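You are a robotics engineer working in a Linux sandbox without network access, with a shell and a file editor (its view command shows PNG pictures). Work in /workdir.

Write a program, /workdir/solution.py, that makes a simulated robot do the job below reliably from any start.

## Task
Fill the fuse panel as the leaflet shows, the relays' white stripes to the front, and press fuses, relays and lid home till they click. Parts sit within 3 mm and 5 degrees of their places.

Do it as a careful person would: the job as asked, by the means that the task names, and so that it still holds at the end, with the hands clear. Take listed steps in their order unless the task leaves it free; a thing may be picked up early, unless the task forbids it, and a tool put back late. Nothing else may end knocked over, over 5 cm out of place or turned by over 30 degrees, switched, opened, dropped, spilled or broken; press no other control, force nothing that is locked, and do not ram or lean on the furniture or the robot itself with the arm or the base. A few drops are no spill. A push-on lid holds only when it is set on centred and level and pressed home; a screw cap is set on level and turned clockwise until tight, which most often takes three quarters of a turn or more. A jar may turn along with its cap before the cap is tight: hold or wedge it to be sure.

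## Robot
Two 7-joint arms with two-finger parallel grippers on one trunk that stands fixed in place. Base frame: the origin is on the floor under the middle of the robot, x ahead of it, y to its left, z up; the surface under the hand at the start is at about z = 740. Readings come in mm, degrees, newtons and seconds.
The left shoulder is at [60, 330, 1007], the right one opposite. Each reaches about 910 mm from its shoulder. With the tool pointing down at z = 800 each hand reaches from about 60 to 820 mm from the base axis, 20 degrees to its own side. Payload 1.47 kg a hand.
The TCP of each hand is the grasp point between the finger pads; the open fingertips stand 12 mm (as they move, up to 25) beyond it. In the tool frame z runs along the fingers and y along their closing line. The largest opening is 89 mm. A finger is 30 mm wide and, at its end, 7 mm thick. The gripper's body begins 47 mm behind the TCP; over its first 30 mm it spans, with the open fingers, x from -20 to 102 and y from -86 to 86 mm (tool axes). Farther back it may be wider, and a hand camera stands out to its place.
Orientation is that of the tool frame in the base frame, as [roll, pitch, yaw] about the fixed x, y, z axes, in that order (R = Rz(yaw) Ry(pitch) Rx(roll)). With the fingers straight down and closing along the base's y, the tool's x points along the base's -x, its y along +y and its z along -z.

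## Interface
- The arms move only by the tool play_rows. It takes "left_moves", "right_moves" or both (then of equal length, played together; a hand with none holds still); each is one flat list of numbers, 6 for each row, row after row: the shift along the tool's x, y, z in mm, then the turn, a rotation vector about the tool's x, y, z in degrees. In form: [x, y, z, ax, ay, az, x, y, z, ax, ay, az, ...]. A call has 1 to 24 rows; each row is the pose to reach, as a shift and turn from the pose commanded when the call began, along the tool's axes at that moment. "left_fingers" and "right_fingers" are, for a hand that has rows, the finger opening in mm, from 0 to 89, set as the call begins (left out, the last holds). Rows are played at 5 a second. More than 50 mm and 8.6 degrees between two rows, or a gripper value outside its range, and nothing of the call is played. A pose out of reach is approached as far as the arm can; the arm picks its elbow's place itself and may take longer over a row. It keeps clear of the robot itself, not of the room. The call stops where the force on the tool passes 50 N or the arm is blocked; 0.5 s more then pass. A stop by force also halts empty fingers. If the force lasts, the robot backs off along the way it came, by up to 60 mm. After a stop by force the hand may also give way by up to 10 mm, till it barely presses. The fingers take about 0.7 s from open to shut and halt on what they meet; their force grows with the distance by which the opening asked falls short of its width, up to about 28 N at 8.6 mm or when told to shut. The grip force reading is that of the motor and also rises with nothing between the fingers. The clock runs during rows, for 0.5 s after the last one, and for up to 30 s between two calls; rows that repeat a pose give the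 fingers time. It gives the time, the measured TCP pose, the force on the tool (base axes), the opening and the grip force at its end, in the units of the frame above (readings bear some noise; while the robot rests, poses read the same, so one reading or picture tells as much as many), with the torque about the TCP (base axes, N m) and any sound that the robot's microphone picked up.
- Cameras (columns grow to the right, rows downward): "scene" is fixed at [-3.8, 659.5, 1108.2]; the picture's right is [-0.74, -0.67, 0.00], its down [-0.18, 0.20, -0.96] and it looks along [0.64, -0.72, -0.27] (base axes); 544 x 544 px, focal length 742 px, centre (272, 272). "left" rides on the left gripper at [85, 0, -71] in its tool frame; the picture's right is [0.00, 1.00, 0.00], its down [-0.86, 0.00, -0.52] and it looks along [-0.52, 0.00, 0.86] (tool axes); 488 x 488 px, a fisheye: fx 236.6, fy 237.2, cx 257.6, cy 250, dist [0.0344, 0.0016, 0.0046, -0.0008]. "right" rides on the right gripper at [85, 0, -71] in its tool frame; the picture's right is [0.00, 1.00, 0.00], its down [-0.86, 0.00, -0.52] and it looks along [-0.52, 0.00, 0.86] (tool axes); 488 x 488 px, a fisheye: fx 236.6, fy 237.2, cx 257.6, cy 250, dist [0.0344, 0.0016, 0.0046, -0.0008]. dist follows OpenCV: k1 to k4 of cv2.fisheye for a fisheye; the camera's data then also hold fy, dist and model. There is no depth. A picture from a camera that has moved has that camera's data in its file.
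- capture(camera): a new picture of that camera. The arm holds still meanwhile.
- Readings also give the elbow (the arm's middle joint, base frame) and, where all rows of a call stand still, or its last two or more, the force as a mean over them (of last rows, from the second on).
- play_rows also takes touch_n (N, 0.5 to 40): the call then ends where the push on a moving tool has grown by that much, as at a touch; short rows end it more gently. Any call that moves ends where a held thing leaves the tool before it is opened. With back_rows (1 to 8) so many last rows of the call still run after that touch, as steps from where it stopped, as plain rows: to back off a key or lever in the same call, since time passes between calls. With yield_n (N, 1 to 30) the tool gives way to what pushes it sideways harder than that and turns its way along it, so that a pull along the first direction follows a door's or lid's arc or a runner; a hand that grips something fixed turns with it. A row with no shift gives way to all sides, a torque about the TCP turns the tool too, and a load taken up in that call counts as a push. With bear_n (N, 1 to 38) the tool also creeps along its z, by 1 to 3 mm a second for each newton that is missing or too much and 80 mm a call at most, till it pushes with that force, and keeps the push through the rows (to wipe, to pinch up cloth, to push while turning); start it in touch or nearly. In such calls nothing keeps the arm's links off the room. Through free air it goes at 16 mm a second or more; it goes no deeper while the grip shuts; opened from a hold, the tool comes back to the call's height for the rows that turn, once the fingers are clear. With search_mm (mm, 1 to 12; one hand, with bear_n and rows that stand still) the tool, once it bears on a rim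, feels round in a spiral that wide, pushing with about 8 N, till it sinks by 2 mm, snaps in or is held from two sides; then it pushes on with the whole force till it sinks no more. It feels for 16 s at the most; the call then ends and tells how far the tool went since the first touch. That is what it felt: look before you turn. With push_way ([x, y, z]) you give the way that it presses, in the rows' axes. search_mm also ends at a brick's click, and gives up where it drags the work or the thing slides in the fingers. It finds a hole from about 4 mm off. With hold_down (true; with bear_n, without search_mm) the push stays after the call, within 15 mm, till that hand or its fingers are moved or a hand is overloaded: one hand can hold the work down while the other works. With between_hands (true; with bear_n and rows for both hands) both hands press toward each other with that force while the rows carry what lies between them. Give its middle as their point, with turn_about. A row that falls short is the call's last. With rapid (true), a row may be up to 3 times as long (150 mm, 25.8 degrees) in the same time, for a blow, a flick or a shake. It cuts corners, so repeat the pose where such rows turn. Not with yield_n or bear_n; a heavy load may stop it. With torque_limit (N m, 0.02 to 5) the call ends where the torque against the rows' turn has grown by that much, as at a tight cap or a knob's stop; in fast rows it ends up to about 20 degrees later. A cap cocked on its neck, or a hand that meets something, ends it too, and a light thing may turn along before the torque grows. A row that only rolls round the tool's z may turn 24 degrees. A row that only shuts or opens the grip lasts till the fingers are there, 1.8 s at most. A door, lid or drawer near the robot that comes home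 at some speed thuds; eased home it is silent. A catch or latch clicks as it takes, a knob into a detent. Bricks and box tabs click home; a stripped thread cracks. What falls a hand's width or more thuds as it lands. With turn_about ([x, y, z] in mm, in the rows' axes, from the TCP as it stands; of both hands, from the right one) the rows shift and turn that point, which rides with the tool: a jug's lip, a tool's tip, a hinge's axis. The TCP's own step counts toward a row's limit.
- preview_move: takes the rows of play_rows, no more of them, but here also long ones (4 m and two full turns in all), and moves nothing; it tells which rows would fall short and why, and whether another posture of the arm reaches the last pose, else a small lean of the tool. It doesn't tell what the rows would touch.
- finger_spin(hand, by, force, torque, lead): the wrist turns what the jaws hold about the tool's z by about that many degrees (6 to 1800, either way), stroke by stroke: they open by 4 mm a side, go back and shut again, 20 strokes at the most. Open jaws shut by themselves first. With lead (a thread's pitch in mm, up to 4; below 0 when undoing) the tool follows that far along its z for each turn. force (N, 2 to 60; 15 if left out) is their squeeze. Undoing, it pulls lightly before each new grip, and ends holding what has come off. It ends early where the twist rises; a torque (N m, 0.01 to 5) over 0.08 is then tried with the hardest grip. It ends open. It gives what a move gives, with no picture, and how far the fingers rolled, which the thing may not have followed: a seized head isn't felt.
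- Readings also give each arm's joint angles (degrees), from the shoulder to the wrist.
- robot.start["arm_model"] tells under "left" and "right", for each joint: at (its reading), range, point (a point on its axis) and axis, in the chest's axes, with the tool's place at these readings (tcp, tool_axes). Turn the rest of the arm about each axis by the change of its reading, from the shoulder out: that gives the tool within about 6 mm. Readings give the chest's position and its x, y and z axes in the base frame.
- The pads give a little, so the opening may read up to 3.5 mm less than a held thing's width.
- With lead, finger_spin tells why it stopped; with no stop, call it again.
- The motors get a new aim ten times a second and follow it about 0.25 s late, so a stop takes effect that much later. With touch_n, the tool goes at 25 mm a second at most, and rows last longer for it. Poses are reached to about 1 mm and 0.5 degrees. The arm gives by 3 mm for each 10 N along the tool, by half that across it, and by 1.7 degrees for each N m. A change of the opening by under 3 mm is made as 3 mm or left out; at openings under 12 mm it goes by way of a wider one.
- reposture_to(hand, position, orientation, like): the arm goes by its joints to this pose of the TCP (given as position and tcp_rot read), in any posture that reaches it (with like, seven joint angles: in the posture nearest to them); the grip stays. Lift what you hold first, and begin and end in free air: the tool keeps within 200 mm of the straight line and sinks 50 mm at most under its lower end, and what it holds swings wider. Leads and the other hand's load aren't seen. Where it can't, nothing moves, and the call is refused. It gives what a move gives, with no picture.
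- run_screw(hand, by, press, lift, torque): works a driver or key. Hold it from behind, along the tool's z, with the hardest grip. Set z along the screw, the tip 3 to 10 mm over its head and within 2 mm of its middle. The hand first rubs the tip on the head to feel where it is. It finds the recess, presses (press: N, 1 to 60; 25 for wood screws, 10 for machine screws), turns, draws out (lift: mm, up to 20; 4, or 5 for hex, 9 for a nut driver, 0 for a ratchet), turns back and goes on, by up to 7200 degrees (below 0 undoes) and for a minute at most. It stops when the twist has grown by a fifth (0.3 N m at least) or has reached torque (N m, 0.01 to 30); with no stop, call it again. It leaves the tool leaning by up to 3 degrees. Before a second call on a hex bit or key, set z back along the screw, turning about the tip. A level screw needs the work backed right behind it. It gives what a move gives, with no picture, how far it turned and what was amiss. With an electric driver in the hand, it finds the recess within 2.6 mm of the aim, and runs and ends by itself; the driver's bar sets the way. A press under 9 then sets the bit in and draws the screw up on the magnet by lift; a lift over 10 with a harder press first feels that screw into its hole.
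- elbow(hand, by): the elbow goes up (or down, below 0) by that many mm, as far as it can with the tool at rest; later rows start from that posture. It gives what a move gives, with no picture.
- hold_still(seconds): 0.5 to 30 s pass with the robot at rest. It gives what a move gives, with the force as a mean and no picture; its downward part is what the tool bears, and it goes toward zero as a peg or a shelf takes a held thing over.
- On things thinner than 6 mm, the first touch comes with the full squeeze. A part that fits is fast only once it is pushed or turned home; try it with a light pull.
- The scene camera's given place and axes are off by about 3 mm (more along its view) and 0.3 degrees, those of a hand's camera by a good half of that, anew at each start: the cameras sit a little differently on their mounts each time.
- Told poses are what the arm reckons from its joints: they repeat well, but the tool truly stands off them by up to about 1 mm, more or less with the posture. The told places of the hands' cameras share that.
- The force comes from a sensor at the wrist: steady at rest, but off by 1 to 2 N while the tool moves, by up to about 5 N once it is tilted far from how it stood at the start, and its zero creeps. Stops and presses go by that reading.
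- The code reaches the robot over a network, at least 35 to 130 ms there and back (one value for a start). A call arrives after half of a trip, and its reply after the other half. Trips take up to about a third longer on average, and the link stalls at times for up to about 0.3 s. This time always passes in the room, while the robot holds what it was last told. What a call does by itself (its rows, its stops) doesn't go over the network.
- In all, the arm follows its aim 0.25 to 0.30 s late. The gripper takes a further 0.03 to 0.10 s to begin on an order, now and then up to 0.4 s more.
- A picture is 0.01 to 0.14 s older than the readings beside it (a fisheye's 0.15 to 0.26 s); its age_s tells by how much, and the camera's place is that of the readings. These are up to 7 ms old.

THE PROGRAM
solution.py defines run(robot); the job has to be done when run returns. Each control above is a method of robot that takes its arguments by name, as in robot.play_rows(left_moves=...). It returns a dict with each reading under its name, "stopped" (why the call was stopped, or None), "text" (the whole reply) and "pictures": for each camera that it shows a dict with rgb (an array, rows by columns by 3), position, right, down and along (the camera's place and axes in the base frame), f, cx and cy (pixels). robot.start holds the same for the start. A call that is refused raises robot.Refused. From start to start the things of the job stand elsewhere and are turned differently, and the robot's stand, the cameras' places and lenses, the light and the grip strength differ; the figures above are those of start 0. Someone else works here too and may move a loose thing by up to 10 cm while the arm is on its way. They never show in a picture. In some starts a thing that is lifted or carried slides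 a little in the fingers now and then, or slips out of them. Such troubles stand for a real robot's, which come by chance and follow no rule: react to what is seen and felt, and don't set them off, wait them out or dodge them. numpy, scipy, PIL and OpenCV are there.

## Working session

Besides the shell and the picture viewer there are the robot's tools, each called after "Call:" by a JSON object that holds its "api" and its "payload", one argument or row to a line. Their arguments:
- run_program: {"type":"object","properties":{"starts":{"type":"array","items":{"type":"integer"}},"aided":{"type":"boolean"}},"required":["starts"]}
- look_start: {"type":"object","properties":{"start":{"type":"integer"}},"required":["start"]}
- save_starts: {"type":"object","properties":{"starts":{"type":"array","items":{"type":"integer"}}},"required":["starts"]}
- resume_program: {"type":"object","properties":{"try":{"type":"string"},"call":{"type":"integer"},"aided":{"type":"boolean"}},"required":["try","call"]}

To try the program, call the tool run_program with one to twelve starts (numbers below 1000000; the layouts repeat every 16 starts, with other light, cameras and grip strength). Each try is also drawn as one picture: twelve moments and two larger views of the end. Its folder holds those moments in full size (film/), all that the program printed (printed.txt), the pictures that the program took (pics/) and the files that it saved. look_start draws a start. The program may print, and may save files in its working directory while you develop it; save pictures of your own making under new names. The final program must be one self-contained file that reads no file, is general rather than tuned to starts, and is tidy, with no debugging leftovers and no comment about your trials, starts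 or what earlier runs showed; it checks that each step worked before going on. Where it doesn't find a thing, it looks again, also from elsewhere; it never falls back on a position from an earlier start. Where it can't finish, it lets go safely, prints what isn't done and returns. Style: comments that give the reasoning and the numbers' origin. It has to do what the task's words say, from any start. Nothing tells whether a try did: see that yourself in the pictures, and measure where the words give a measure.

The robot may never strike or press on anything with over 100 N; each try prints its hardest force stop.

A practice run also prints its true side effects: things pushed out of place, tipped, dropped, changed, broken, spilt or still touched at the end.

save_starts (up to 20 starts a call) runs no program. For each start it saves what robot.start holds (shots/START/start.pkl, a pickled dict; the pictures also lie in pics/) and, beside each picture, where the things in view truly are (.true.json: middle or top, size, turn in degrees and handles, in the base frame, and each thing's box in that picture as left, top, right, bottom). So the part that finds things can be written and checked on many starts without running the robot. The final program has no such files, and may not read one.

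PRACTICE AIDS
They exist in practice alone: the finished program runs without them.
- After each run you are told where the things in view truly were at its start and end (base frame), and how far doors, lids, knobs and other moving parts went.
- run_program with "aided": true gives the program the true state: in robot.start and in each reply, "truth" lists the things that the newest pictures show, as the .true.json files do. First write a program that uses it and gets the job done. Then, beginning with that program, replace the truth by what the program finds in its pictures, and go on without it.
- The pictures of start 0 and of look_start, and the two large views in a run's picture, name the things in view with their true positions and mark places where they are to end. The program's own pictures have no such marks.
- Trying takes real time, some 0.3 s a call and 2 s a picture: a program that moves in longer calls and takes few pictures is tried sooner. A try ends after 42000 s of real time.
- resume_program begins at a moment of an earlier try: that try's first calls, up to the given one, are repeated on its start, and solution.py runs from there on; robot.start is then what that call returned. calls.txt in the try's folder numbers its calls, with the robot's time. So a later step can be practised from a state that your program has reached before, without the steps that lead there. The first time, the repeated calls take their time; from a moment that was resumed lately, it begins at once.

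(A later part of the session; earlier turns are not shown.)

View /tmp/o.png

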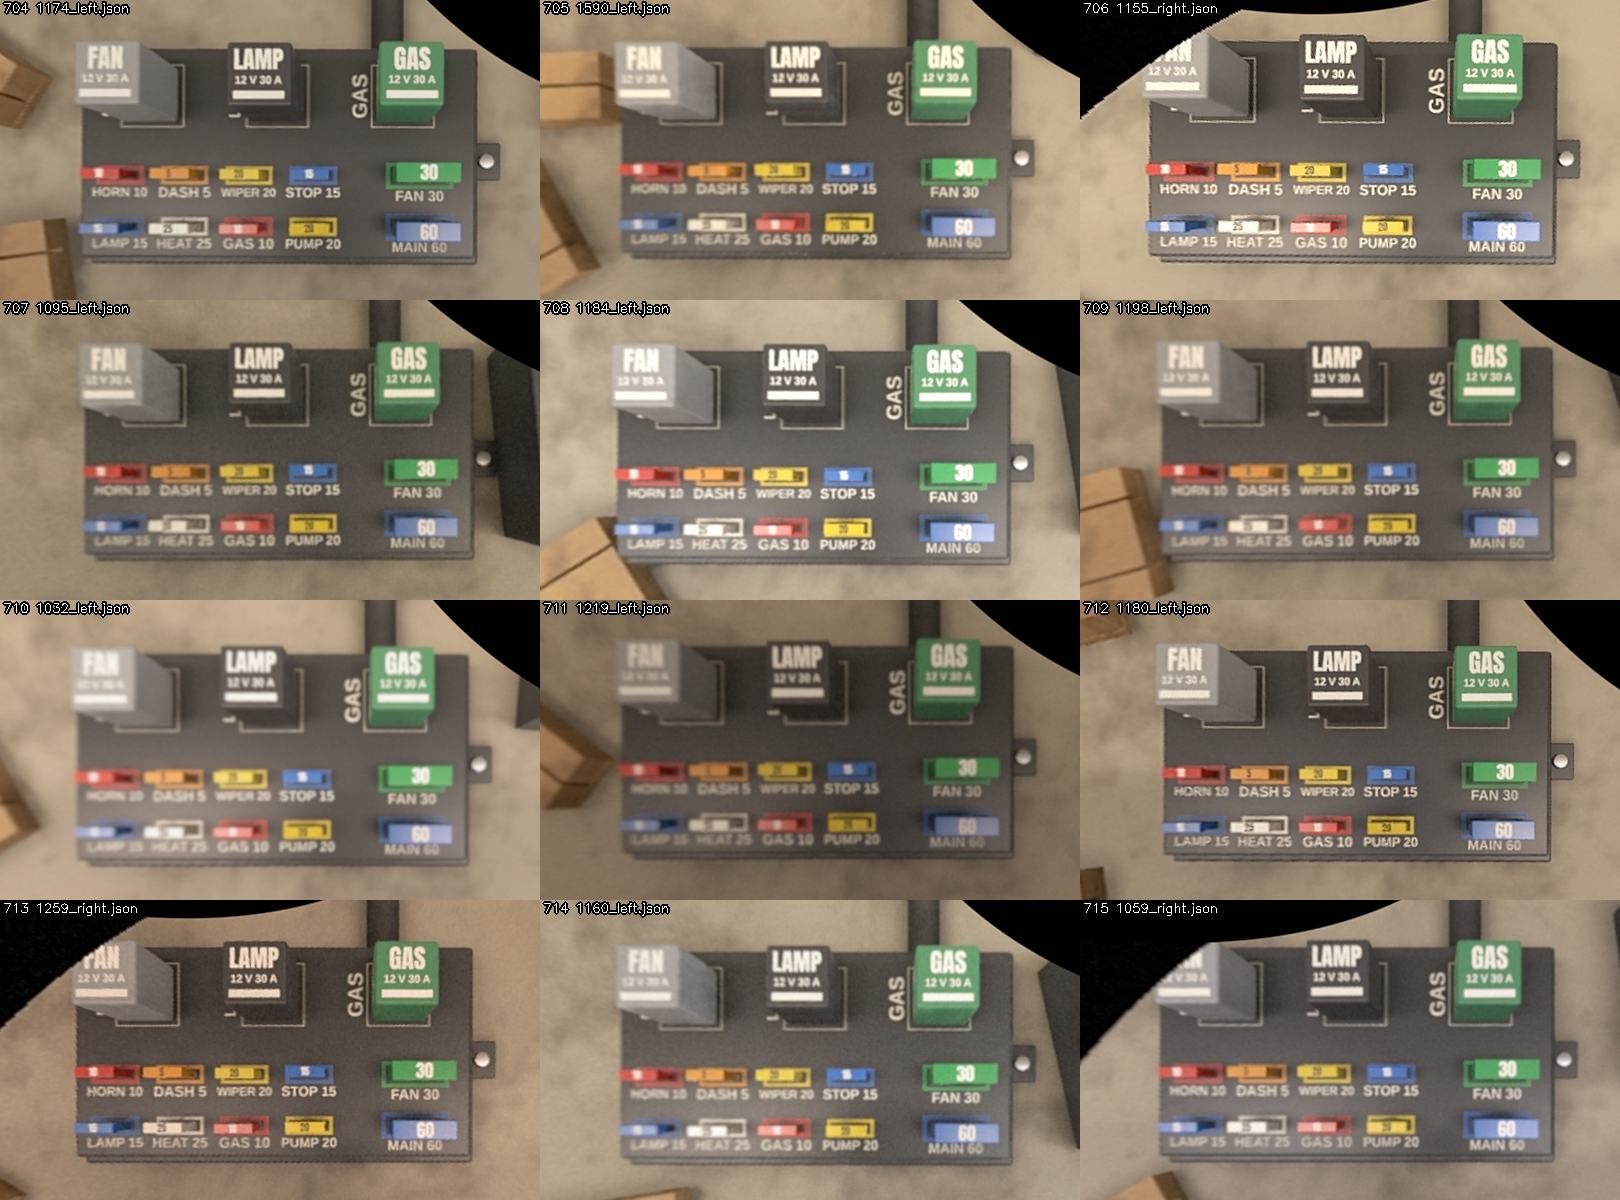

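Call:
{"api": "run_program", "payload": {
  "starts": [716,717,718,719,802,805,807,809,812,813,814,815]
}}

```text
start 716: the program ran to its end; ended at 1338 s after 1053 calls; force stops 1, the hardest at 50 N; side effects: none; picture: runs/049_start716/film.png
truly, at the start (base frame, mm): grey relay middle [537.0, -422.0, 759.0], turned -85.0 degrees; black relay middle [593.0, -501.0, 759.0], turned -56.0 degrees; green relay middle [496.0, -337.0, 759.0], turned -105.0 degrees; green maxi fuse middle [815.0, 34.0, 764.0], turned -69.0 degrees; blue maxi fuse middle [794.0, 90.0, 764.0], turned -69.0 degrees; red blade fuse middle [615.0, 110.0, 757.0], turned -114.0 degrees; orange blade fuse middle [556.0, 86.0, 757.0], turned -114.0 degrees; yellow blade fuse middle [578.0, 26.0, 757.0], turned -114.0 degrees; blue blade fuse middle [594.0, 170.0, 757.0], turned -114.0 degrees; blue blade fuse middle [596.0, 68.0, 757.0], turned -114.0 degrees; white blade fuse middle [538.0, 44.0, 757.0], turned -114.0 degrees; red blade fuse middle [575.0, 128.0, 757.0], turned -114.0 degrees; yellow blade fuse middle [634.0, 152.0, 757.0], turned -114.0 degrees; panel lid middle [748.0, -508.0, 772.0], turned -69.0 degrees; long fuse holder middle [586.0, 98.0, 747.0], turned -114.0 degrees
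truly, at the end (base frame, mm): yellow blade fuse middle [651.0, -199.0, 779.0], turned -90.0 degrees; panel lid middle [690.0, -180.0, 796.0], turned -90.0 degrees

start 717: the program ran to its end; ended at 1669 s after 1357 calls; force stops 1, the hardest at 110 N; side effects: none; picture: runs/049_start717/film.png
truly, at the start (base frame, mm): grey relay middle [533.0, -329.0, 759.0], turned -71.0 degrees; black relay middle [408.0, -395.0, 759.0], turned -118.0 degrees; green relay middle [481.0, -192.0, 754.0], turned -115.0 degrees; green maxi fuse middle [729.0, 169.0, 764.0], turned -63.0 degrees; blue maxi fuse middle [702.0, 223.0, 764.0], turned -63.0 degrees; red blade fuse middle [595.0, 189.0, 757.0], turned -97.0 degrees; orange blade fuse middle [546.0, 149.0, 757.0], turned -97.0 degrees; yellow blade fuse middle [584.0, 98.0, 757.0], turned -97.0 degrees; blue blade fuse middle [557.0, 241.0, 757.0], turned -97.0 degrees; blue blade fuse middle [589.0, 144.0, 757.0], turned -97.0 degrees; white blade fuse middle [540.0, 104.0, 757.0], turned -97.0 degrees; red blade fuse middle [551.0, 195.0, 757.0], turned -97.0 degrees; yellow blade fuse middle [601.0, 235.0, 757.0], turned -97.0 degrees; panel lid middle [761.0, -362.0, 772.0], turned -34.0 degrees; long fuse holder middle [570.0, 169.0, 747.0], turned -97.0 degrees; short fuse holder middle [716.0, 196.0, 750.0], turned -63.0 degrees
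truly, at the end (base frame, mm): grey relay middle [670.0, -14.0, 784.0], turned -90.0 degrees; black relay middle [670.0, -80.0, 784.0], turned -90.0 degrees; green relay middle [670.0, -146.0, 784.0], turned -90.0 degrees; green maxi fuse middle [628.0, -155.0, 780.0], turned -90.0 degrees; blue maxi fuse middle [601.0, -155.0, 781.0], turned 90.0 degrees; red blade fuse middle [601.0, -65.0, 779.0], turned -90.0 degrees; orange blade fuse middle [628.0, -31.0, 779.0], turned -90.0 degrees; yellow blade fuse middle [601.0, -99.0, 779.0], turned -90.0 degrees; blue blade fuse middle [628.0, -99.0, 779.0], turned -90.0 degrees; blue blade fuse middle [601.0, 3.0, 780.0], turned -90.0 degrees; white blade fuse middle [601.0, -31.0, 779.0], turned -90.0 degrees; red blade fuse middle [628.0, 3.0, 779.0], turned -90.0 degrees; yellow blade fuse middle [628.0, -65.0, 779.0], turned -90.0 degrees; panel lid middle [640.0, -80.0, 796.0], turned -90.0 degrees
green relay: it slipped out of the fingers
green relay: it slipped out of the fingers
blue maxi: it does not click home

start 718: the program ran to its end; ended at 1654 s after 1388 calls; force stops 2, the hardest at 50 N; side effects: none; picture: runs/049_start718/film.png
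truly, at the start (base frame, mm): grey relay middle [476.0, -195.0, 759.0], turned -85.0 degrees; black relay middle [468.0, -337.0, 759.0], turned -85.0 degrees; green relay middle [502.0, -258.0, 754.0], turned 161.0 degrees; green maxi fuse middle [685.0, 165.0, 764.0], turned -74.0 degrees; blue maxi fuse middle [669.0, 222.0, 764.0], turned -74.0 degrees; red blade fuse middle [597.0, 282.0, 757.0], turned -87.0 degrees; orange blade fuse middle [555.0, 234.0, 757.0], turned -87.0 degrees; yellow blade fuse middle [601.0, 190.0, 757.0], turned -87.0 degrees; blue blade fuse middle [550.0, 325.0, 757.0], turned -87.0 degrees; blue blade fuse middle [599.0, 236.0, 757.0], turned -87.0 degrees; white blade fuse middle [557.0, 188.0, 757.0], turned -87.0 degrees; red blade fuse middle [553.0, 280.0, 757.0], turned -87.0 degrees; yellow blade fuse middle [594.0, 328.0, 757.0], turned -87.0 degrees; panel lid middle [686.0, -327.0, 772.0], turned -104.0 degrees; long fuse holder middle [576.0, 258.0, 747.0], turned -87.0 degrees; short fuse holder middle [677.0, 193.0, 750.0], turned -74.0 degrees
truly, at the end (base frame, mm): grey relay middle [670.0, 36.0, 784.0], turned -90.0 degrees; black relay middle [670.0, -30.0, 784.0], turned -90.0 degrees; green relay middle [670.0, -96.0, 784.0], turned -90.0 degrees; green maxi fuse middle [628.0, -105.0, 780.0], turned -90.0 degrees; blue maxi fuse middle [601.0, -105.0, 781.0], turned -90.0 degrees; red blade fuse middle [601.0, -15.0, 779.0], turned -90.0 degrees; orange blade fuse middle [628.0, 19.0, 779.0], turned -90.0 degrees; yellow blade fuse middle [628.0, -15.0, 780.0], turned -90.0 degrees; blue blade fuse middle [601.0, 53.0, 779.0], turned -90.0 degrees; blue blade fuse middle [628.0, -49.0, 779.0], turned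 -90.0 degrees; white blade fuse middle [601.0, 19.0, 779.0], turned -90.0 degrees; red blade fuse middle [628.0, 53.0, 779.0], turned -90.0 degrees; yellow blade fuse middle [601.0, -49.0, 779.0], turned -90.0 degrees; panel lid middle [640.0, -30.0, 796.0], turned -90.0 degrees; long fuse holder middle [576.0, 258.0, 747.0], turned -87.0 degrees
blue maxi: it does not click home

start 719: the program ran to its end; ended at 1429 s after 1246 calls; force stops 1, the hardest at 50 N; side effects: none; picture: runs/049_start719/film.png
truly, at the start (base frame, mm): grey relay middle [570.0, -304.0, 759.0], turned -102.0 degrees; black relay middle [602.0, -366.0, 759.0], turned -124.0 degrees; green relay middle [525.0, -219.0, 759.0], turned -100.0 degrees; green maxi fuse middle [762.0, 171.0, 764.0], turned -79.0 degrees; blue maxi fuse middle [750.0, 229.0, 764.0], turned -79.0 degrees; red blade fuse middle [649.0, 276.0, 757.0], turned -112.0 degrees; orange blade fuse middle [590.0, 250.0, 757.0], turned -112.0 degrees; yellow blade fuse middle [614.0, 191.0, 757.0], turned -112.0 degrees; blue blade fuse middle [625.0, 335.0, 757.0], turned -112.0 degrees; blue blade fuse middle [631.0, 233.0, 757.0], turned -112.0 degrees; white blade fuse middle [573.0, 207.0, 757.0], turned -112.0 degrees; red blade fuse middle [608.0, 293.0, 757.0], turned -112.0 degrees; yellow blade fuse middle [666.0, 319.0, 757.0], turned -112.0 degrees; panel lid middle [716.0, -316.0, 772.0], turned -91.0 degrees; long fuse holder middle [620.0, 263.0, 747.0], turned -112.0 degrees; short fuse holder middle [756.0, 200.0, 750.0], turned -79.0 degrees
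truly, at the end (base frame, mm): grey relay middle [720.0, 36.0, 784.0], turned -90.0 degrees; black relay middle [720.0, -30.0, 784.0], turned -90.0 degrees; green relay middle [720.0, -96.0, 784.0], turned -90.0 degrees; green maxi fuse middle [678.0, -105.0, 781.0], turned -90.0 degrees; blue maxi fuse middle [651.0, -105.0, 781.0], turned -90.0 degrees; red blade fuse middle [678.0, 53.0, 779.0], turned -90.0 degrees; orange blade fuse middle [678.0, 19.0, 779.0], turned -90.0 degrees; yellow blade fuse middle [651.0, -49.0, 779.0], turned -90.0 degrees; blue blade fuse middle [678.0, -49.0, 779.0], turned -90.0 degrees; blue blade fuse middle [651.0, 53.0, 779.0], turned -90.0 degrees; white blade fuse middle [651.0, 19.0, 779.0], turned -90.0 degrees; red blade fuse middle [651.0, -15.0, 779.0], turned -90.0 degrees; yellow blade fuse middle [678.0, -15.0, 779.0], turned -90.0 degrees; panel lid middle [690.0, -30.0, 796.0], turned -90.0 degrees; long fuse holder middle [620.0, 263.0, 747.0], turned -112.0 degrees

start 802: the program ran to its end; ended at 1834 s after 1374 calls; force stops 2, the hardest at 50 N; side effects: none; picture: runs/049_start802/film.png
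truly, at the start (base frame, mm): grey relay middle [470.0, -318.0, 759.0], turned -123.0 degrees; black relay middle [479.0, -491.0, 754.0], turned -87.0 degrees; green relay middle [489.0, -405.0, 759.0], turned -125.0 degrees; green maxi fuse middle [799.0, 34.0, 764.0], turned -61.0 degrees; blue maxi fuse middle [770.0, 86.0, 764.0], turned -61.0 degrees; red blade fuse middle [540.0, 35.0, 757.0], turned -118.0 degrees; orange blade fuse middle [480.0, 15.0, 757.0], turned -118.0 degrees; yellow blade fuse middle [497.0, -46.0, 757.0], turned -118.0 degrees; blue blade fuse middle [523.0, 96.0, 757.0], turned -118.0 degrees; blue blade fuse middle [518.0, -5.0, 757.0], turned -118.0 degrees; white blade fuse middle [458.0, -25.0, 757.0], turned -118.0 degrees; red blade fuse middle [501.0, 56.0, 757.0], turned -118.0 degrees; yellow blade fuse middle [562.0, 76.0, 757.0], turned -118.0 degrees; panel lid middle [658.0, -505.0, 772.0], turned -98.0 degrees; long fuse holder middle [510.0, 25.0, 747.0], turned -118.0 degrees; short fuse holder middle [784.0, 60.0, 750.0], turned -61.0 degrees
truly, at the end (base frame, mm): yellow blade fuse middle [601.0, -199.0, 779.0], turned -90.0 degrees; panel lid middle [640.0, -180.0, 796.0], turned -90.0 degrees
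black relay: it is no longer where it was seen
blue maxi: it slipped out of the fingers
dark lid: it slipped out of the fingers

start 805: the program ran to its end; ended at 1380 s after 1147 calls; force stops 1, the hardest at 50 N; side effects: none; picture: runs/049_start805/film.png
truly, at the start (base frame, mm): grey relay middle [531.0, -202.0, 759.0], turned -85.0 degrees; black relay middle [650.0, -267.0, 754.0], turned -148.0 degrees; green relay middle [608.0, -202.0, 759.0], turned -89.0 degrees; green maxi fuse middle [818.0, 151.0, 764.0], turned -99.0 degrees; blue maxi fuse middle [828.0, 211.0, 764.0], turned -99.0 degrees; red blade fuse middle [635.0, 230.0, 757.0], turned -75.0 degrees; orange blade fuse middle [605.0, 174.0, 757.0], turned -75.0 degrees; yellow blade fuse middle [659.0, 141.0, 757.0], turned -75.0 degrees; blue blade fuse middle [580.0, 263.0, 757.0], turned -75.0 degrees; blue blade fuse middle [647.0, 186.0, 757.0], turned -75.0 degrees; white blade fuse middle [617.0, 130.0, 757.0], turned -75.0 degrees; red blade fuse middle [593.0, 219.0, 757.0], turned -75.0 degrees; yellow blade fuse middle [623.0, 275.0, 757.0], turned -75.0 degrees; panel lid middle [784.0, -288.0, 772.0], turned -72.0 degrees; long fuse holder middle [620.0, 202.0, 747.0], turned -75.0 degrees
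truly, at the end (base frame, mm): grey relay middle [720.0, 36.0, 784.0], turned -90.0 degrees; black relay middle [720.0, -30.0, 784.0], turned -90.0 degrees; green relay middle [720.0, -96.0, 784.0], turned -90.0 degrees; green maxi fuse middle [678.0, -105.0, 781.0], turned -90.0 degrees; blue maxi fuse middle [651.0, -105.0, 781.0], turned -90.0 degrees; red blade fuse middle [678.0, 53.0, 779.0], turned -90.0 degrees; orange blade fuse middle [678.0, 19.0, 780.0], turned -90.0 degrees; yellow blade fuse middle [678.0, -15.0, 779.0], turned -90.0 degrees; blue blade fuse middle [651.0, 53.0, 779.0], turned -90.0 degrees; blue blade fuse middle [678.0, -49.0, 779.0], turned -90.0 degrees; white blade fuse middle [651.0, 19.0, 780.0], turned -90.0 degrees; red blade fuse middle [651.0, -15.0, 780.0], turned -90.0 degrees; yellow blade fuse middle [651.0, -49.0, 780.0], turned -90.0 degrees; panel lid middle [690.0, -30.0, 796.0], turned -90.0 degrees

start 807: the program ran to its end; ended at 1283 s after 1059 calls; force stops 2, the hardest at 50 N; side effects: none; picture: runs/049_start807/film.png
truly, at the start (base frame, mm): grey relay middle [432.0, -293.0, 759.0], turned -121.0 degrees; black relay middle [473.0, -384.0, 754.0], turned -116.0 degrees; green relay middle [489.0, -201.0, 759.0], turned -79.0 degrees; green maxi fuse middle [644.0, 152.0, 764.0], turned -127.0 degrees; blue maxi fuse middle [680.0, 200.0, 764.0], turned -127.0 degrees; red blade fuse middle [528.0, 258.0, 757.0], turned -104.0 degrees; orange blade fuse middle [474.0, 224.0, 757.0], turned -104.0 degrees; yellow blade fuse middle [505.0, 169.0, 757.0], turned -104.0 degrees; blue blade fuse middle [497.0, 314.0, 757.0], turned -104.0 degrees; blue blade fuse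 middle [517.0, 213.0, 757.0], turned -104.0 degrees; white blade fuse middle [463.0, 180.0, 757.0], turned -104.0 degrees; red blade fuse middle [486.0, 269.0, 757.0], turned -104.0 degrees; yellow blade fuse middle [540.0, 303.0, 757.0], turned -104.0 degrees; panel lid middle [652.0, -334.0, 772.0], turned -98.0 degrees; long fuse holder middle [501.0, 241.0, 747.0], turned -104.0 degrees; short fuse holder middle [662.0, 176.0, 750.0], turned -127.0 degrees
truly, at the end (base frame, mm): grey relay middle [670.0, 36.0, 784.0], turned -90.0 degrees; black relay middle [670.0, -30.0, 785.0], turned -90.0 degrees; green relay middle [670.0, -96.0, 784.0], turned -90.0 degrees; green maxi fuse middle [628.0, -105.0, 781.0], turned -90.0 degrees; blue maxi fuse middle [601.0, -105.0, 781.0], turned -90.0 degrees; red blade fuse middle [601.0, -15.0, 780.0], turned -90.0 degrees; orange blade fuse middle [628.0, 19.0, 779.0], turned -90.0 degrees; yellow blade fuse middle [628.0, -15.0, 779.0], turned -90.0 degrees; blue blade fuse middle [628.0, -49.0, 779.0], turned -90.0 degrees; blue blade fuse middle [601.0, 53.0, 779.0], turned -90.0 degrees; white blade fuse middle [601.0, 19.0, 779.0], turned -90.0 degrees; red blade fuse middle [628.0, 53.0, 780.0], turned -90.0 degrees; yellow blade fuse middle [601.0, -49.0, 779.0], turned -90.0 degrees; panel lid middle [640.0, -30.0, 796.0], turned -90.0 degrees; long fuse holder middle [501.0, 241.0, 747.0], turned -104.0 degrees

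start 809: the program ran to its end; ended at 1615 s after 1337 calls; force stops 1, the hardest at 50 N; side effects: none; picture: runs/049_start809/film.png
truly, at the start (base frame, mm): grey relay middle [523.0, -346.0, 754.0], turned 27.0 degrees; black relay middle [608.0, -476.0, 754.0], turned -123.0 degrees; green relay middle [637.0, -342.0, 754.0], turned 85.0 degrees; green maxi fuse middle [742.0, 162.0, 764.0], turned -89.0 degrees; blue maxi fuse middle [740.0, 222.0, 764.0], turned -89.0 degrees; red blade fuse middle [647.0, 152.0, 757.0], turned -121.0 degrees; orange blade fuse middle [585.0, 135.0, 757.0], turned -121.0 degrees; yellow blade fuse middle [599.0, 73.0, 757.0], turned -121.0 degrees; blue blade fuse middle [633.0, 214.0, 757.0], turned -121.0 degrees; blue blade fuse middle [623.0, 112.0, 757.0], turned -121.0 degrees; white blade fuse middle [562.0, 96.0, 757.0], turned -121.0 degrees; red blade fuse middle [609.0, 175.0, 757.0], turned -121.0 degrees; yellow blade fuse middle [671.0, 191.0, 757.0], turned -121.0 degrees; panel lid middle [768.0, -441.0, 772.0], turned -106.0 degrees; long fuse holder middle [616.0, 143.0, 747.0], turned -121.0 degrees
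truly, at the end (base frame, mm): yellow blade fuse middle [651.0, -149.0, 779.0], turned -90.0 degrees; blue blade fuse middle [651.0, -47.0, 779.0], turned -90.0 degrees; panel lid middle [690.0, -130.0, 796.0], turned -90.0 degrees
black relay: it is no longer where it was seen

start 812: the program ran to its end; ended at 1478 s after 1225 calls; force stops 1, the hardest at 50 N; side effects: none; picture: runs/049_start812/film.png
truly, at the start (base frame, mm): grey relay middle [537.0, -422.0, 759.0], turned -85.0 degrees; black relay middle [593.0, -501.0, 759.0], turned -56.0 degrees; green relay middle [496.0, -337.0, 759.0], turned -105.0 degrees; green maxi fuse middle [815.0, 34.0, 764.0], turned -69.0 degrees; blue maxi fuse middle [794.0, 90.0, 764.0], turned -69.0 degrees; red blade fuse middle [615.0, 110.0, 757.0], turned -114.0 degrees; orange blade fuse middle [556.0, 86.0, 757.0], turned -114.0 degrees; yellow blade fuse middle [578.0, 26.0, 757.0], turned -114.0 degrees; blue blade fuse middle [594.0, 170.0, 757.0], turned -114.0 degrees; blue blade fuse middle [596.0, 68.0, 757.0], turned -114.0 degrees; white blade fuse middle [538.0, 44.0, 757.0], turned -114.0 degrees; red blade fuse middle [575.0, 128.0, 757.0], turned -114.0 degrees; yellow blade fuse middle [634.0, 152.0, 757.0], turned -114.0 degrees; panel lid middle [748.0, -508.0, 772.0], turned -69.0 degrees; long fuse holder middle [586.0, 98.0, 747.0], turned -114.0 degrees
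truly, at the end (base frame, mm): yellow blade fuse middle [651.0, -199.0, 779.0], turned -90.0 degrees; panel lid middle [690.0, -180.0, 796.0], turned -90.0 degrees

start 813: the program ran to its end; ended at 1287 s after 1045 calls; force stops 0; side effects: none; picture: runs/049_start813/film.png
truly, at the start (base frame, mm): grey relay middle [533.0, -329.0, 759.0], turned -71.0 degrees; black relay middle [408.0, -395.0, 759.0], turned -118.0 degrees; green relay middle [481.0, -193.0, 754.0], turned -115.0 degrees; green maxi fuse middle [729.0, 169.0, 764.0], turned -63.0 degrees; blue maxi fuse middle [702.0, 223.0, 764.0], turned -63.0 degrees; red blade fuse middle [595.0, 189.0, 757.0], turned -97.0 degrees; orange blade fuse middle [546.0, 149.0, 757.0], turned -97.0 degrees; yellow blade fuse middle [584.0, 98.0, 757.0], turned -97.0 degrees; blue blade fuse middle [557.0, 240.0, 757.0], turned -97.0 degrees; blue blade fuse middle [589.0, 144.0, 757.0], turned -97.0 degrees; white blade fuse middle [540.0, 104.0, 757.0], turned -97.0 degrees; red blade fuse middle [551.0, 195.0, 757.0], turned -97.0 degrees; yellow blade fuse middle [601.0, 235.0, 757.0], turned -97.0 degrees; panel lid middle [761.0, -362.0, 772.0], turned -34.0 degrees; long fuse holder middle [570.0, 169.0, 747.0], turned -97.0 degrees; short fuse holder middle [716.0, 196.0, 750.0], turned -63.0 degrees
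truly, at the end (base frame, mm): grey relay middle [670.0, -14.0, 784.0], turned -90.0 degrees; black relay middle [670.0, -80.0, 785.0], turned -90.0 degrees; green relay middle [670.0, -146.0, 784.0], turned -90.0 degrees; green maxi fuse middle [628.0, -155.0, 781.0], turned -90.0 degrees; blue maxi fuse middle [601.0, -155.0, 781.0], turned -90.0 degrees; red blade fuse middle [628.0, 3.0, 779.0], turned -90.0 degrees; orange blade fuse middle [628.0, -31.0, 779.0], turned -90.0 degrees; yellow blade fuse middle [601.0, -99.0, 779.0], turned -90.0 degrees; blue blade fuse middle [628.0, -99.0, 779.0], turned -90.0 degrees; blue blade fuse middle [601.0, 3.0, 779.0], turned -90.0 degrees; white blade fuse middle [601.0, -31.0, 779.0], turned -90.0 degrees; red blade fuse middle [601.0, -65.0, 779.0], turned -90.0 degrees; yellow blade fuse middle [628.0, -65.0, 780.0], turned -90.0 degrees; panel lid middle [640.0, -80.0, 796.0], turned -90.0 degrees

start 814: the program ran to its end; ended at 1347 s after 1129 calls; force stops 1, the hardest at 50 N; side effects: none; picture: runs/049_start814/film.png
truly, at the start (base frame, mm): grey relay middle [476.0, -195.0, 759.0], turned -85.0 degrees; black relay middle [468.0, -337.0, 759.0], turned -85.0 degrees; green relay middle [502.0, -258.0, 754.0], turned 161.0 degrees; green maxi fuse middle [685.0, 164.0, 764.0], turned -74.0 degrees; blue maxi fuse middle [669.0, 222.0, 764.0], turned -74.0 degrees; red blade fuse middle [597.0, 282.0, 757.0], turned -87.0 degrees; orange blade fuse middle [555.0, 233.0, 757.0], turned -87.0 degrees; yellow blade fuse middle [601.0, 190.0, 757.0], turned -87.0 degrees; blue blade fuse middle [550.0, 325.0, 757.0], turned -87.0 degrees; blue blade fuse middle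 [599.0, 236.0, 757.0], turned -87.0 degrees; white blade fuse middle [557.0, 188.0, 757.0], turned -87.0 degrees; red blade fuse middle [553.0, 279.0, 757.0], turned -87.0 degrees; yellow blade fuse middle [594.0, 328.0, 757.0], turned -87.0 degrees; panel lid middle [686.0, -327.0, 772.0], turned -104.0 degrees; long fuse holder middle [576.0, 258.0, 747.0], turned -87.0 degrees; short fuse holder middle [677.0, 193.0, 750.0], turned -74.0 degrees
truly, at the end (base frame, mm): grey relay middle [670.0, 36.0, 784.0], turned -90.0 degrees; black relay middle [670.0, -30.0, 784.0], turned -90.0 degrees; green relay middle [670.0, -96.0, 785.0], turned -90.0 degrees; green maxi fuse middle [628.0, -105.0, 781.0], turned -90.0 degrees; blue maxi fuse middle [601.0, -105.0, 781.0], turned -90.0 degrees; red blade fuse middle [601.0, -15.0, 779.0], turned -90.0 degrees; orange blade fuse middle [628.0, 19.0, 779.0], turned -90.0 degrees; yellow blade fuse middle [628.0, -15.0, 779.0], turned -90.0 degrees; blue blade fuse middle [601.0, 53.0, 779.0], turned -90.0 degrees; blue blade fuse middle [628.0, -49.0, 780.0], turned -90.0 degrees; white blade fuse middle [601.0, 19.0, 780.0], turned -90.0 degrees; red blade fuse middle [628.0, 53.0, 779.0], turned -90.0 degrees; yellow blade fuse middle [601.0, -49.0, 779.0], turned -90.0 degrees; panel lid middle [640.0, -30.0, 796.0], turned -90.0 degrees; long fuse holder middle [576.0, 258.0, 747.0], turned -87.0 degrees

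start 815: the program ran to its end; ended at 1314 s after 1112 calls; force stops 1, the hardest at 50 N; side effects: none; picture: runs/049_start815/film.png
truly, at the start (base frame, mm): grey relay middle [570.0, -304.0, 759.0], turned -102.0 degrees; black relay middle [602.0, -366.0, 759.0], turned -124.0 degrees; green relay middle [525.0, -219.0, 759.0], turned -100.0 degrees; green maxi fuse middle [762.0, 171.0, 764.0], turned -79.0 degrees; blue maxi fuse middle [750.0, 230.0, 764.0], turned -79.0 degrees; red blade fuse middle [648.0, 276.0, 757.0], turned -112.0 degrees; orange blade fuse middle [590.0, 250.0, 757.0], turned -112.0 degrees; yellow blade fuse middle [614.0, 191.0, 757.0], turned -112.0 degrees; blue blade fuse middle [625.0, 335.0, 757.0], turned -112.0 degrees; blue blade fuse middle [631.0, 234.0, 757.0], turned -112.0 degrees; white blade fuse middle [573.0, 207.0, 757.0], turned -112.0 degrees; red blade fuse middle [608.0, 293.0, 757.0], turned -112.0 degrees; yellow blade fuse middle [666.0, 319.0, 757.0], turned -112.0 degrees; panel lid middle [716.0, -315.0, 772.0], turned -91.0 degrees; long fuse holder middle [619.0, 263.0, 747.0], turned -112.0 degrees; short fuse holder middle [756.0, 200.0, 750.0], turned -79.0 degrees
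truly, at the end (base frame, mm): grey relay middle [720.0, 36.0, 784.0], turned -90.0 degrees; black relay middle [720.0, -30.0, 784.0], turned -90.0 degrees; green relay middle [720.0, -96.0, 784.0], turned -90.0 degrees; green maxi fuse middle [678.0, -105.0, 781.0], turned -90.0 degrees; blue maxi fuse middle [651.0, -105.0, 781.0], turned -90.0 degrees; red blade fuse middle [678.0, 53.0, 779.0], turned -90.0 degrees; orange blade fuse middle [678.0, 19.0, 779.0], turned -90.0 degrees; yellow blade fuse middle [651.0, -49.0, 779.0], turned -90.0 degrees; blue blade fuse middle [678.0, -49.0, 779.0], turned -90.0 degrees; blue blade fuse middle [651.0, 53.0, 779.0], turned -90.0 degrees; white blade fuse middle [651.0, 19.0, 779.0], turned -90.0 degrees; red blade fuse middle [651.0, -15.0, 779.0], turned -90.0 degrees; yellow blade fuse middle [678.0, -15.0, 779.0], turned -90.0 degrees; panel lid middle [690.0, -30.0, 796.0], turned -90.0 degrees; long fuse holder middle [619.0, 263.0, 747.0], turned -112.0 degrees
```

```bash
cd /workdir && python3 tools/inside.py 049 && ls runs | tail -15 && cat runs/049_start717/printed.txt && wc -l runs/049_start717/calls.txt && ls runs/049_start717 && head -30 runs/049_start717/calls.txt | cut -c1-250
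```

```text
048_start713
048_start714
048_start715
049_start716
049_start717
049_start718
049_start719
049_start802
049_start805
049_start807
049_start809
049_start812
049_start813
049_start814
049_start815
green relay: it slipped out of the fingers
green relay: it slipped out of the fingers
blue maxi: it does not click home
1357 runs/049_start717/calls.txt
calls.txt
film
film.png
pics
printed.txt
solution.py
1 5.4 s play_rows
2 7.2 s play_rows
3 8.1 s play_rows
4 13.5 s play_rows
5 14.7 s play_rows
6 15.7 s hold_still
7 15.7 s capture
8 17.9 s play_rows
9 19.0 s hold_still
10 19.0 s capture
11 22.2 s play_rows
12 23.1 s play_rows
13 25.9 s play_rows
14 26.9 s hold_still
15 26.9 s capture
16 28.9 s play_rows
17 29.9 s hold_still
18 30.0 s capture
19 34.2 s play_rows
20 35.3 s hold_still
21 35.3 s capture
22 37.5 s play_rows
23 38.7 s play_rows
24 39.7 s hold_still
25 39.8 s capture
26 41.6 s play_rows
27 42.6 s hold_still
28 42.7 s capture
29 44.9 s play_rows
30 45.9 s hold_still
```

```bash
cd /workdir && cat src/50_hand*.py
```

```text
# ---------------------------------------------------------------------- the hands

# From arm_model: the last wrist joint is 247 mm behind the TCP, the one before it 76 mm
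# beside that, and the stretched arm spans 649 mm. The rest is kept for the elbow.
WRIST_BACK, WRIST_ASIDE, ARM_SPAN = 247.0, 76.0, 632.0
ARM_EASY = 270.0                           # folded further, it has to swing its elbow aside
SHOULDER_OVER = 125.0                      # joint 1 is under 100 unless the upper arm has flipped
CRUISE_Z = CLEAR_Z + 50                    # a relay's pins hang 42 mm below the TCP, the lid 72
PUSH_N = 42.0                              # fits take up to about 35 N, and a call stops at 50
STIFFNESS = 1.15                           # N/mm, as read when the arm pushes down
GIVE = .27                                 # mm/N: a sideways step that takes a force off


def fingertips(opening):
    """The corners of the fingers' ends, in the tool frame."""
    return np.array([(x, side * (opening / 2 + y), finger_length(opening))
                     for x in (-15, 15) for side in (-1, 1) for y in (0, 7)])


def between_pads(opening):
    """Points all over the room that the fingers shut on, in the tool frame."""
    return np.array(list(product(range(-15, 16, 5), np.linspace(-.5, .5, 7) * opening,
                                 finger_length(opening) - np.arange(0, 31, 10))))


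def gripper_points(opening):
    """Points all over the gripper, in the tool frame, with a few mm to spare."""
    tip, half = finger_length(opening), opening / 2
    fingers = [(x, side * (half + y), tip - z) for x in range(-15, 16, 5) for side in (-1, 1)
               for y, z in ((2, 0), (9, 0), (10, 14), (18, 20), (26, 40), (42, 60))]
    ribs = ((-25, 60, -47), (30, 60, -47), (70, 28, -45), (108, 28, -45), (118, 28, -80),
            (-45, 50, -90), (-50, 40, -130))     # across body and camera: x, half width, z
    body = [(x, y, z) for x, wide, z in ribs for y in np.linspace(-wide, wide, 5)]
    return np.array(fingers + body)


class Hand:
    def __init__(self, robot, name):
        self.robot, self.name = robot, name
        self.side = 1 if name == "left" else -1
        self.shoulder = np.array([60.0, 330.0 * self.side, 1007.0])
        self.rest = Pose([420, self.side * 570, 1000], tool_axes(self.side * 35, 10))
        self.mount = np.zeros(6)         # its camera's error, see calibrate
        self.table = self.panel = None   # the table's colour and the panel's pose, as it sees them
        self.empty = None                # a plan of the empty panel's top
        self.overview = []               # pictures of its half of the workplace
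        self.load = None                 # the part that it holds, posed in the tool frame
        self.least_width = 0             # with the fingers nearer than this, the load is gone
        self.lost_at = None              # where a load slipped out
        self.clicked = False             # whether a fit was heard to snap
        self.tare = np.zeros(3)          # the force that it read in free air before a push
        self.read(robot.start)

    def read(self, reply):
        def value(key):
            return np.array(reply[f"{self.name}_{key}"], float)

        axes = Rotation.from_euler("xyz", value("tcp_rot"), degrees=True).as_matrix()
        self.pose = Pose(value("position"), axes)
        self.force, self.joints = value("wrist_force"), value("joint angles")
        self.width, self.stopped = float(value("width")), reply["stopped"]
        self.clicked |= "snap" in reply["text"]

    def call(self, control, **arguments):
        try:
            self.read(getattr(self.robot, control)(**arguments))
        except self.robot.Refused as refusal:
            raise Trouble(f"the robot refused: {refusal}") from refusal

    # ---- where it can go

    def split(self, pose):
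        """An orientation as a tilt (rotation vector) and the camera's heading before it.

        Also gives the heading from the shoulder to the wrist: with the camera on that
        side, joint 7 is in the middle of its range.
        """
        fingers = pose.R[:, 2]
        tilt = unit(np.cross(-UP, fingers)) * np.degrees(np.arccos(np.clip(-fingers[2], -1, 1)))
        outward = heading(pose.p - WRIST_BACK * fingers - self.shoulder)
        return tilt, outward + wrap(heading(turn(-tilt) @ pose.R[:, 0]) - outward), outward

    def reaches(self, pose, least=150, slack=0):
        """Whether the arm gets there, with room in joint 7, clear of leaflet and parked hand.

        least is the span to which the arm may fold.
        """
        fingers = pose.R[:, 2]
        wrist = pose.p - WRIST_BACK * fingers - self.shoulder
        lengthwise = wrist @ fingers
        span = np.hypot(lengthwise, distance(wrist, lengthwise * fingers) - WRIST_ASIDE)
        _, camera, outward = self.split(pose)
        # A lean across the arm rolls joint 5, and joint 7 has to make up for it.
        off = abs(camera - outward)
        roll = max(off, off + 1.15 * lean_of(pose.R) * np.sin(np.radians(off)))
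        # The camera's far end comes nearest to the leaflet, which leans back by 35 degrees.
        nose = pose.at([120, 0, -60])
        beside, behind, _ = self.panel.inverse().at(nose) if self.panel else np.zeros(3)
        clear = behind < LEAFLET_BEHIND + .7 * (nose[2] - TABLE_Z) or abs(beside) > LEAFLET_HALF
        return (least < span < ARM_SPAN + slack and off < 130 and roll < 150 and clear
                and self.side * pose.p[1] > -330 - slack)

    def raised(self, pose):
        """The pose, lifted so far that gripper and load pass over everything on the table."""
        height = CRUISE_Z + (35 if self.load and self.load.kind == "lid" else 0)
        return pose.moved(UP * max(0, height - pose.p[2]))

    def can_work_at(self, pose):
        return self.reaches(pose) and self.reaches(self.raised(pose))

    # ---- moving

    def path(self, goal, step):
        """Poses on a straight line to the goal, turning the way joint 7 allows."""
        tilt, camera, outward = self.split(self.pose)
        wound = outward + self.side * self.joints[6]
        camera = wound + wrap(camera - wound)
        new_tilt, new_camera, _ = self.split(goal)
        angle = np.hypot(distance(new_tilt, tilt), new_camera - camera)
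        count = int(max(distance(goal.p, self.pose.p) / step, angle / 7.5)) + 1  # a row takes 8.6
        return [Pose(self.pose.p + share * (goal.p - self.pose.p),
                     turn(tilt + share * (new_tilt - tilt))
                     @ tool_axes(camera + share * (new_camera - camera), 0))
                for share in np.arange(1, count + 1) / count]

    def play(self, poses, fingers=None, **options):
        """One call. Rows count from the commanded pose, which in free air is the read one."""
        steps = [self.pose.inverse() * pose for pose in poses]
        options[self.name + "_moves"] = [float(number) for step in steps
                                         for number in (*step.p, *turn_vector(step.R))]
        if fingers is not None:
            options[self.name + "_fingers"] = float(fingers)
        self.call("play_rows", **options)
        if self.load and self.width < self.least_width:
            self.lost_at, self.load = self.pose.at(self.load.middle), None
            raise Trouble("it slipped out of the fingers")

    def nudge(self, shift):
        """A small shift; the second row lets the arm settle."""
        self.play([self.pose.moved(shift)] * 2)

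    def grip(self, opening):
        self.play([self.pose] * 4, opening)      # the fingers take up to 0.7 s

    def move(self, goal, fingers=None, step=40.0, **options):
        """Go to a pose through free air and come to rest there."""
        may_unwind = goal.p[2] > CRUISE_Z - 5
        for _ in range(5):
            poses = self.path(goal, step)
            self.play((poses + poses[-1:])[:24], fingers, **options)
            if self.stopped:
                trouble = Trouble(f"the {self.name} hand was stopped: {self.stopped}")
                if self.load:
                    self.grip(0)                 # tells whether the load is still there
                raise trouble
            if may_unwind and abs(self.joints[0]) > SHOULDER_OVER and self.pose.p[2] > CRUISE_Z - 5:
                self.unwind()
                may_unwind = False
            off = self.pose.inverse() * goal
            if np.linalg.norm(off.p) < 2 and np.linalg.norm(turn_vector(off.R)) < 1:
                return
        raise Trouble(f"the {self.name} hand does not get to {goal.p.round()}")

    def rise(self):
        if self.raised(self.pose).p[2] > self.pose.p[2] + 8:
            self.move(self.raised(self.pose), step=15)

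    def travel(self, goal, fingers=None):
        """Up, across and down to a pose; down gently, for something may have fallen there."""
        self.rise()
        self.move(self.raised(goal), fingers, step=30 if self.load else 40)
        if self.pose.p[2] > goal.p[2] + 2:
            self.move(goal, step=5, touch_n=10)

    def feel_down(self, depth, step, force):
        """Lower the tool, but stop at a touch; tells whether there was one."""
        count = int(np.ceil(depth / step))
        self.play([self.pose.moved(-UP * depth * (row + 1) / count) for row in range(count)],
                  touch_n=force)
        return bool(self.stopped)

    def unwind(self):
        """The arm may go on with its wrist or its shoulder flipped over: set that right."""
        if (abs(self.joints[[0, 2, 4]]) < [SHOULDER_OVER, 75, 75]).all() and self.joints[5] > 5:
            return
        # It has most room for that at its own side. If refused even there, it goes on as it is.
        for start in (self.pose.moved(UP * max(0, 930 - self.pose.p[2])), self.rest):
            self.play(self.path(start, 30)[:24])
            place = [520.0, float(np.clip(self.pose.p[1], -400, 400)), 950.0]
            outward = heading(place - self.shoulder)
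            angles = Rotation.from_matrix(tool_axes(outward, 10)).as_euler("xyz", degrees=True)
            elbow_up = [float(-self.side * outward), 20, 0, 110, 0, 45, 0]
            with suppress(Trouble):
                return self.call("reposture_to", hand=self.name, position=place,
                                 orientation=angles.tolist(), like=elbow_up)

    def park(self):
        """Out of the other hand's way, and clear of the work."""
        if distance(self.pose.p, self.rest.p) > 10:
            self.travel(self.rest)
            self.unwind()
            self.travel(self.rest)

    def let_go(self):
        if self.load:
            opening, self.load = max(GRIPS[self.load.kind].opening, self.width + 7), None
            self.grip(opening)
        self.rise()

    # ---- pressing

    def press(self, goal, start, entry, probe=PUSH_N):
        """Lower the tool from start mm above a goal till something clicks, or holds out.

        The arm gives sideways under a push, which would pivot a part in the fingers, so each
        step makes up for that. What hasn't given way at the probing force is pushed no further.
        Gives the height of the first touch, and whether the thing went in.
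        """
        self.move(goal.moved(UP * start), step=10)
        self.clicked, self.tare = False, self.force
        floor = PANEL_Z + .5 - goal.at(fingertips(self.width))[:, 2].min()
        touch, anchor, yielded, last = None, None, np.zeros(2), 0
        for _ in range(60):
            force, off = self.force - self.tare, self.pose.p - goal.p
            touch = off[2] if touch is None and force[2] > 1.8 else touch
            anchor = off if anchor is None and force[2] > 8 else anchor
            inside = touch is not None and (off[2] < touch - .6 or off[2] < entry - 6)
            # The click comes 3 mm before home; with the tool much lower, the grip is only sliding.
            if (self.clicked or self.stopped or force[2] > (PUSH_N if inside else probe)
                    or off[2] < max(floor, min(touch or 0, 6) - 5.5)):
                break
            if touch is None:
                sideways = np.clip(-.6 * off[:2], -.6, .6) * (off[2] > entry + 2)
            else:
                # Yield to the funnel, then hold that place; and foresee what the next step needs.
                sideways = GIVE * force[:2] + (0 if anchor is None else .7 * (anchor - off)[:2])
                sideways += (yielded + sideways) * np.clip(force[2] - last, 0, 2) / max(force[2], 5)
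                yielded += sideways
            last = force[2]
            down = 2.5 if touch is None and off[2] > entry + 5 else 1.7      # 1.7 mm adds 2 N
            self.play([self.pose.moved([*sideways, -down])])
        if not self.stopped:                     # take the push off the way it came on
            self.nudge([*-.8 * yielded, .85 * force[2] / STIFFNESS])
        for _ in range(3):
            force = self.force - self.tare
            if force[2] < 2.5:
                break
            self.play([self.pose.moved([*GIVE * force[:2], .7 * force[2] / STIFFNESS])])
        return touch, inside

    def resisted(self):
        """After a press: whether the load holds out against a pull of about 3 N."""
        self.nudge(UP * ((self.force - self.tare)[2] + 3.5) / STIFFNESS)
        pull = -(self.force - self.tare)[2]
        self.nudge(-UP * max(pull, 0) / STIFFNESS)
        return pull > 1.3

    # ---- seeing

    def picture(self):
        # A picture is 0.2 s old, and the arm still creeps by half a mm after a move.
        self.call("hold_still", seconds=.5)
        data = self.robot.capture(camera=self.name)["pictures"][self.name]
        picture = Picture(data, self.pose, self.width, self.mount)
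        table = relate_to_table(picture, self.table)
        self.table = table if self.table is None else self.table
        if self.empty is not None:
            discount_panel(picture, self.panel, self.empty)
        return picture

    def view(self, target, height, aside=0, beyond=0, swing=0, lean=16):
        """A pose with the camera so far above a target, to its left and beyond it; or None.

        The fingers hide what lies more than 27 degrees behind the tool's axis, so where the
        arm needs a greater lean to get there, the camera looks from the near side.
        What lies near the shoulder is seen from farther beyond it.
        """
        towards = heading(target - self.shoulder) + swing
        leans = sorted(range(0, 57, 4), key=lambda angle: abs(angle - lean))
        for least, further, tried in product((ARM_EASY, 150), (0, 35, 70), leans):
            axes = tool_axes(towards, tried)
            ahead = min(beyond + further, height * np.tan(np.radians(20 - tried)))
            pose = Pose(target + spin(towards) @ [ahead, aside, height] - axes @ CAMERA, axes)
            pose = pose.moved(UP * max(0, CLEAR_Z + 32 - pose.p[2]))
            if self.reaches(pose, least):
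                return pose
        return None

    def calibrate(self, pictures):
        """Find the camera mount's error and the panel's pose; tells whether that worked.

        The panel has to lie alike in all these close pictures. And the fingers have to show
        where they are, for a load is centred between them.
        """
        # Two cameras may differ by 6 mm as yet, so each picture has to give its own guess.
        seen = [(picture, fit_panel(picture, search_panel(picture)[1])) for picture in pictures]
        seen = [(picture, picture.pose.inverse() * pose) for picture, pose in seen if pose]
        if len(seen) < 3:
            return False
        column = np.median([picture.finger_column() for picture in pictures + self.overview])

        def misfit(x):
            # Weights: a mount is good to 3 mm and 0.25 degrees, a told pose to 0.5 and 0.15.
            errors = [x[:3] / 3, x[3:6] / .25]
            for picture, local in seen:
                picture.remount(x[:6])
                pose = picture.pose * local
                fingers = picture.project(picture.tool.at([15, 0, finger_length(0) - 3.5]))
                errors += [(pose.p - [x[6], x[7], PANEL_Z]) / .5,
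                           turn_vector(pose.R @ spin(-x[8])) / .15, [(fingers[0] - column) / .3]]
            return np.concatenate(errors)

        x = least_squares(misfit, [0] * 6 + [*self.panel.p[:2], self.panel.yaw], loss="soft_l1").x
        self.mount, self.panel = x[:6], Pose([x[6], x[7], PANEL_Z], spin(x[8]))
        for picture in pictures + self.overview:
            picture.remount(self.mount)
        self.empty = np.median([panel_top(picture, self.panel)[0] for picture in pictures], 0)
        for picture in self.overview:
            discount_panel(picture, self.panel, self.empty)
        return True

    def measure(self, doubt):
        """See how the load sits in the fingers now: it can slide and pivot between the pads.

        One camera tells distance and pitch poorly, so the grasp tells those as long as that fits.
        """
        load, pictures = self.load, [self.picture()]
        expected, axes = self.pose * load.pose, spin(self.pose.yaw)
        colour = load.colour if load.colour in HUES else "shaded"
        for spread in DOUBTS[DOUBTS.index(doubt):]:
            pose, scores = search(load.shape, pictures, colour, expected, spread, axes)
            if WEIGHTS @ scores > (.8 if spread is SLID else 1.5):       # a good fit scores 2 to 3
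                pose = refine(load.shape, pictures, pose, expected, spread, axes)
                load.pose = self.pose.inverse() * pose
                break
        # Its own hue fills 0.45 or more of a held part, any other 0.25 at most.
        held = Part(load.kind, load.colour, self.pose * load.pose)
        shares = {hue: colour_share(held, pictures, hue) for hue in HUES}
        if load.kind != "lid" and max(shares.values()) > shares.get(load.colour, 0) + .4:
            raise Trouble("something of another colour is in the fingers")
```

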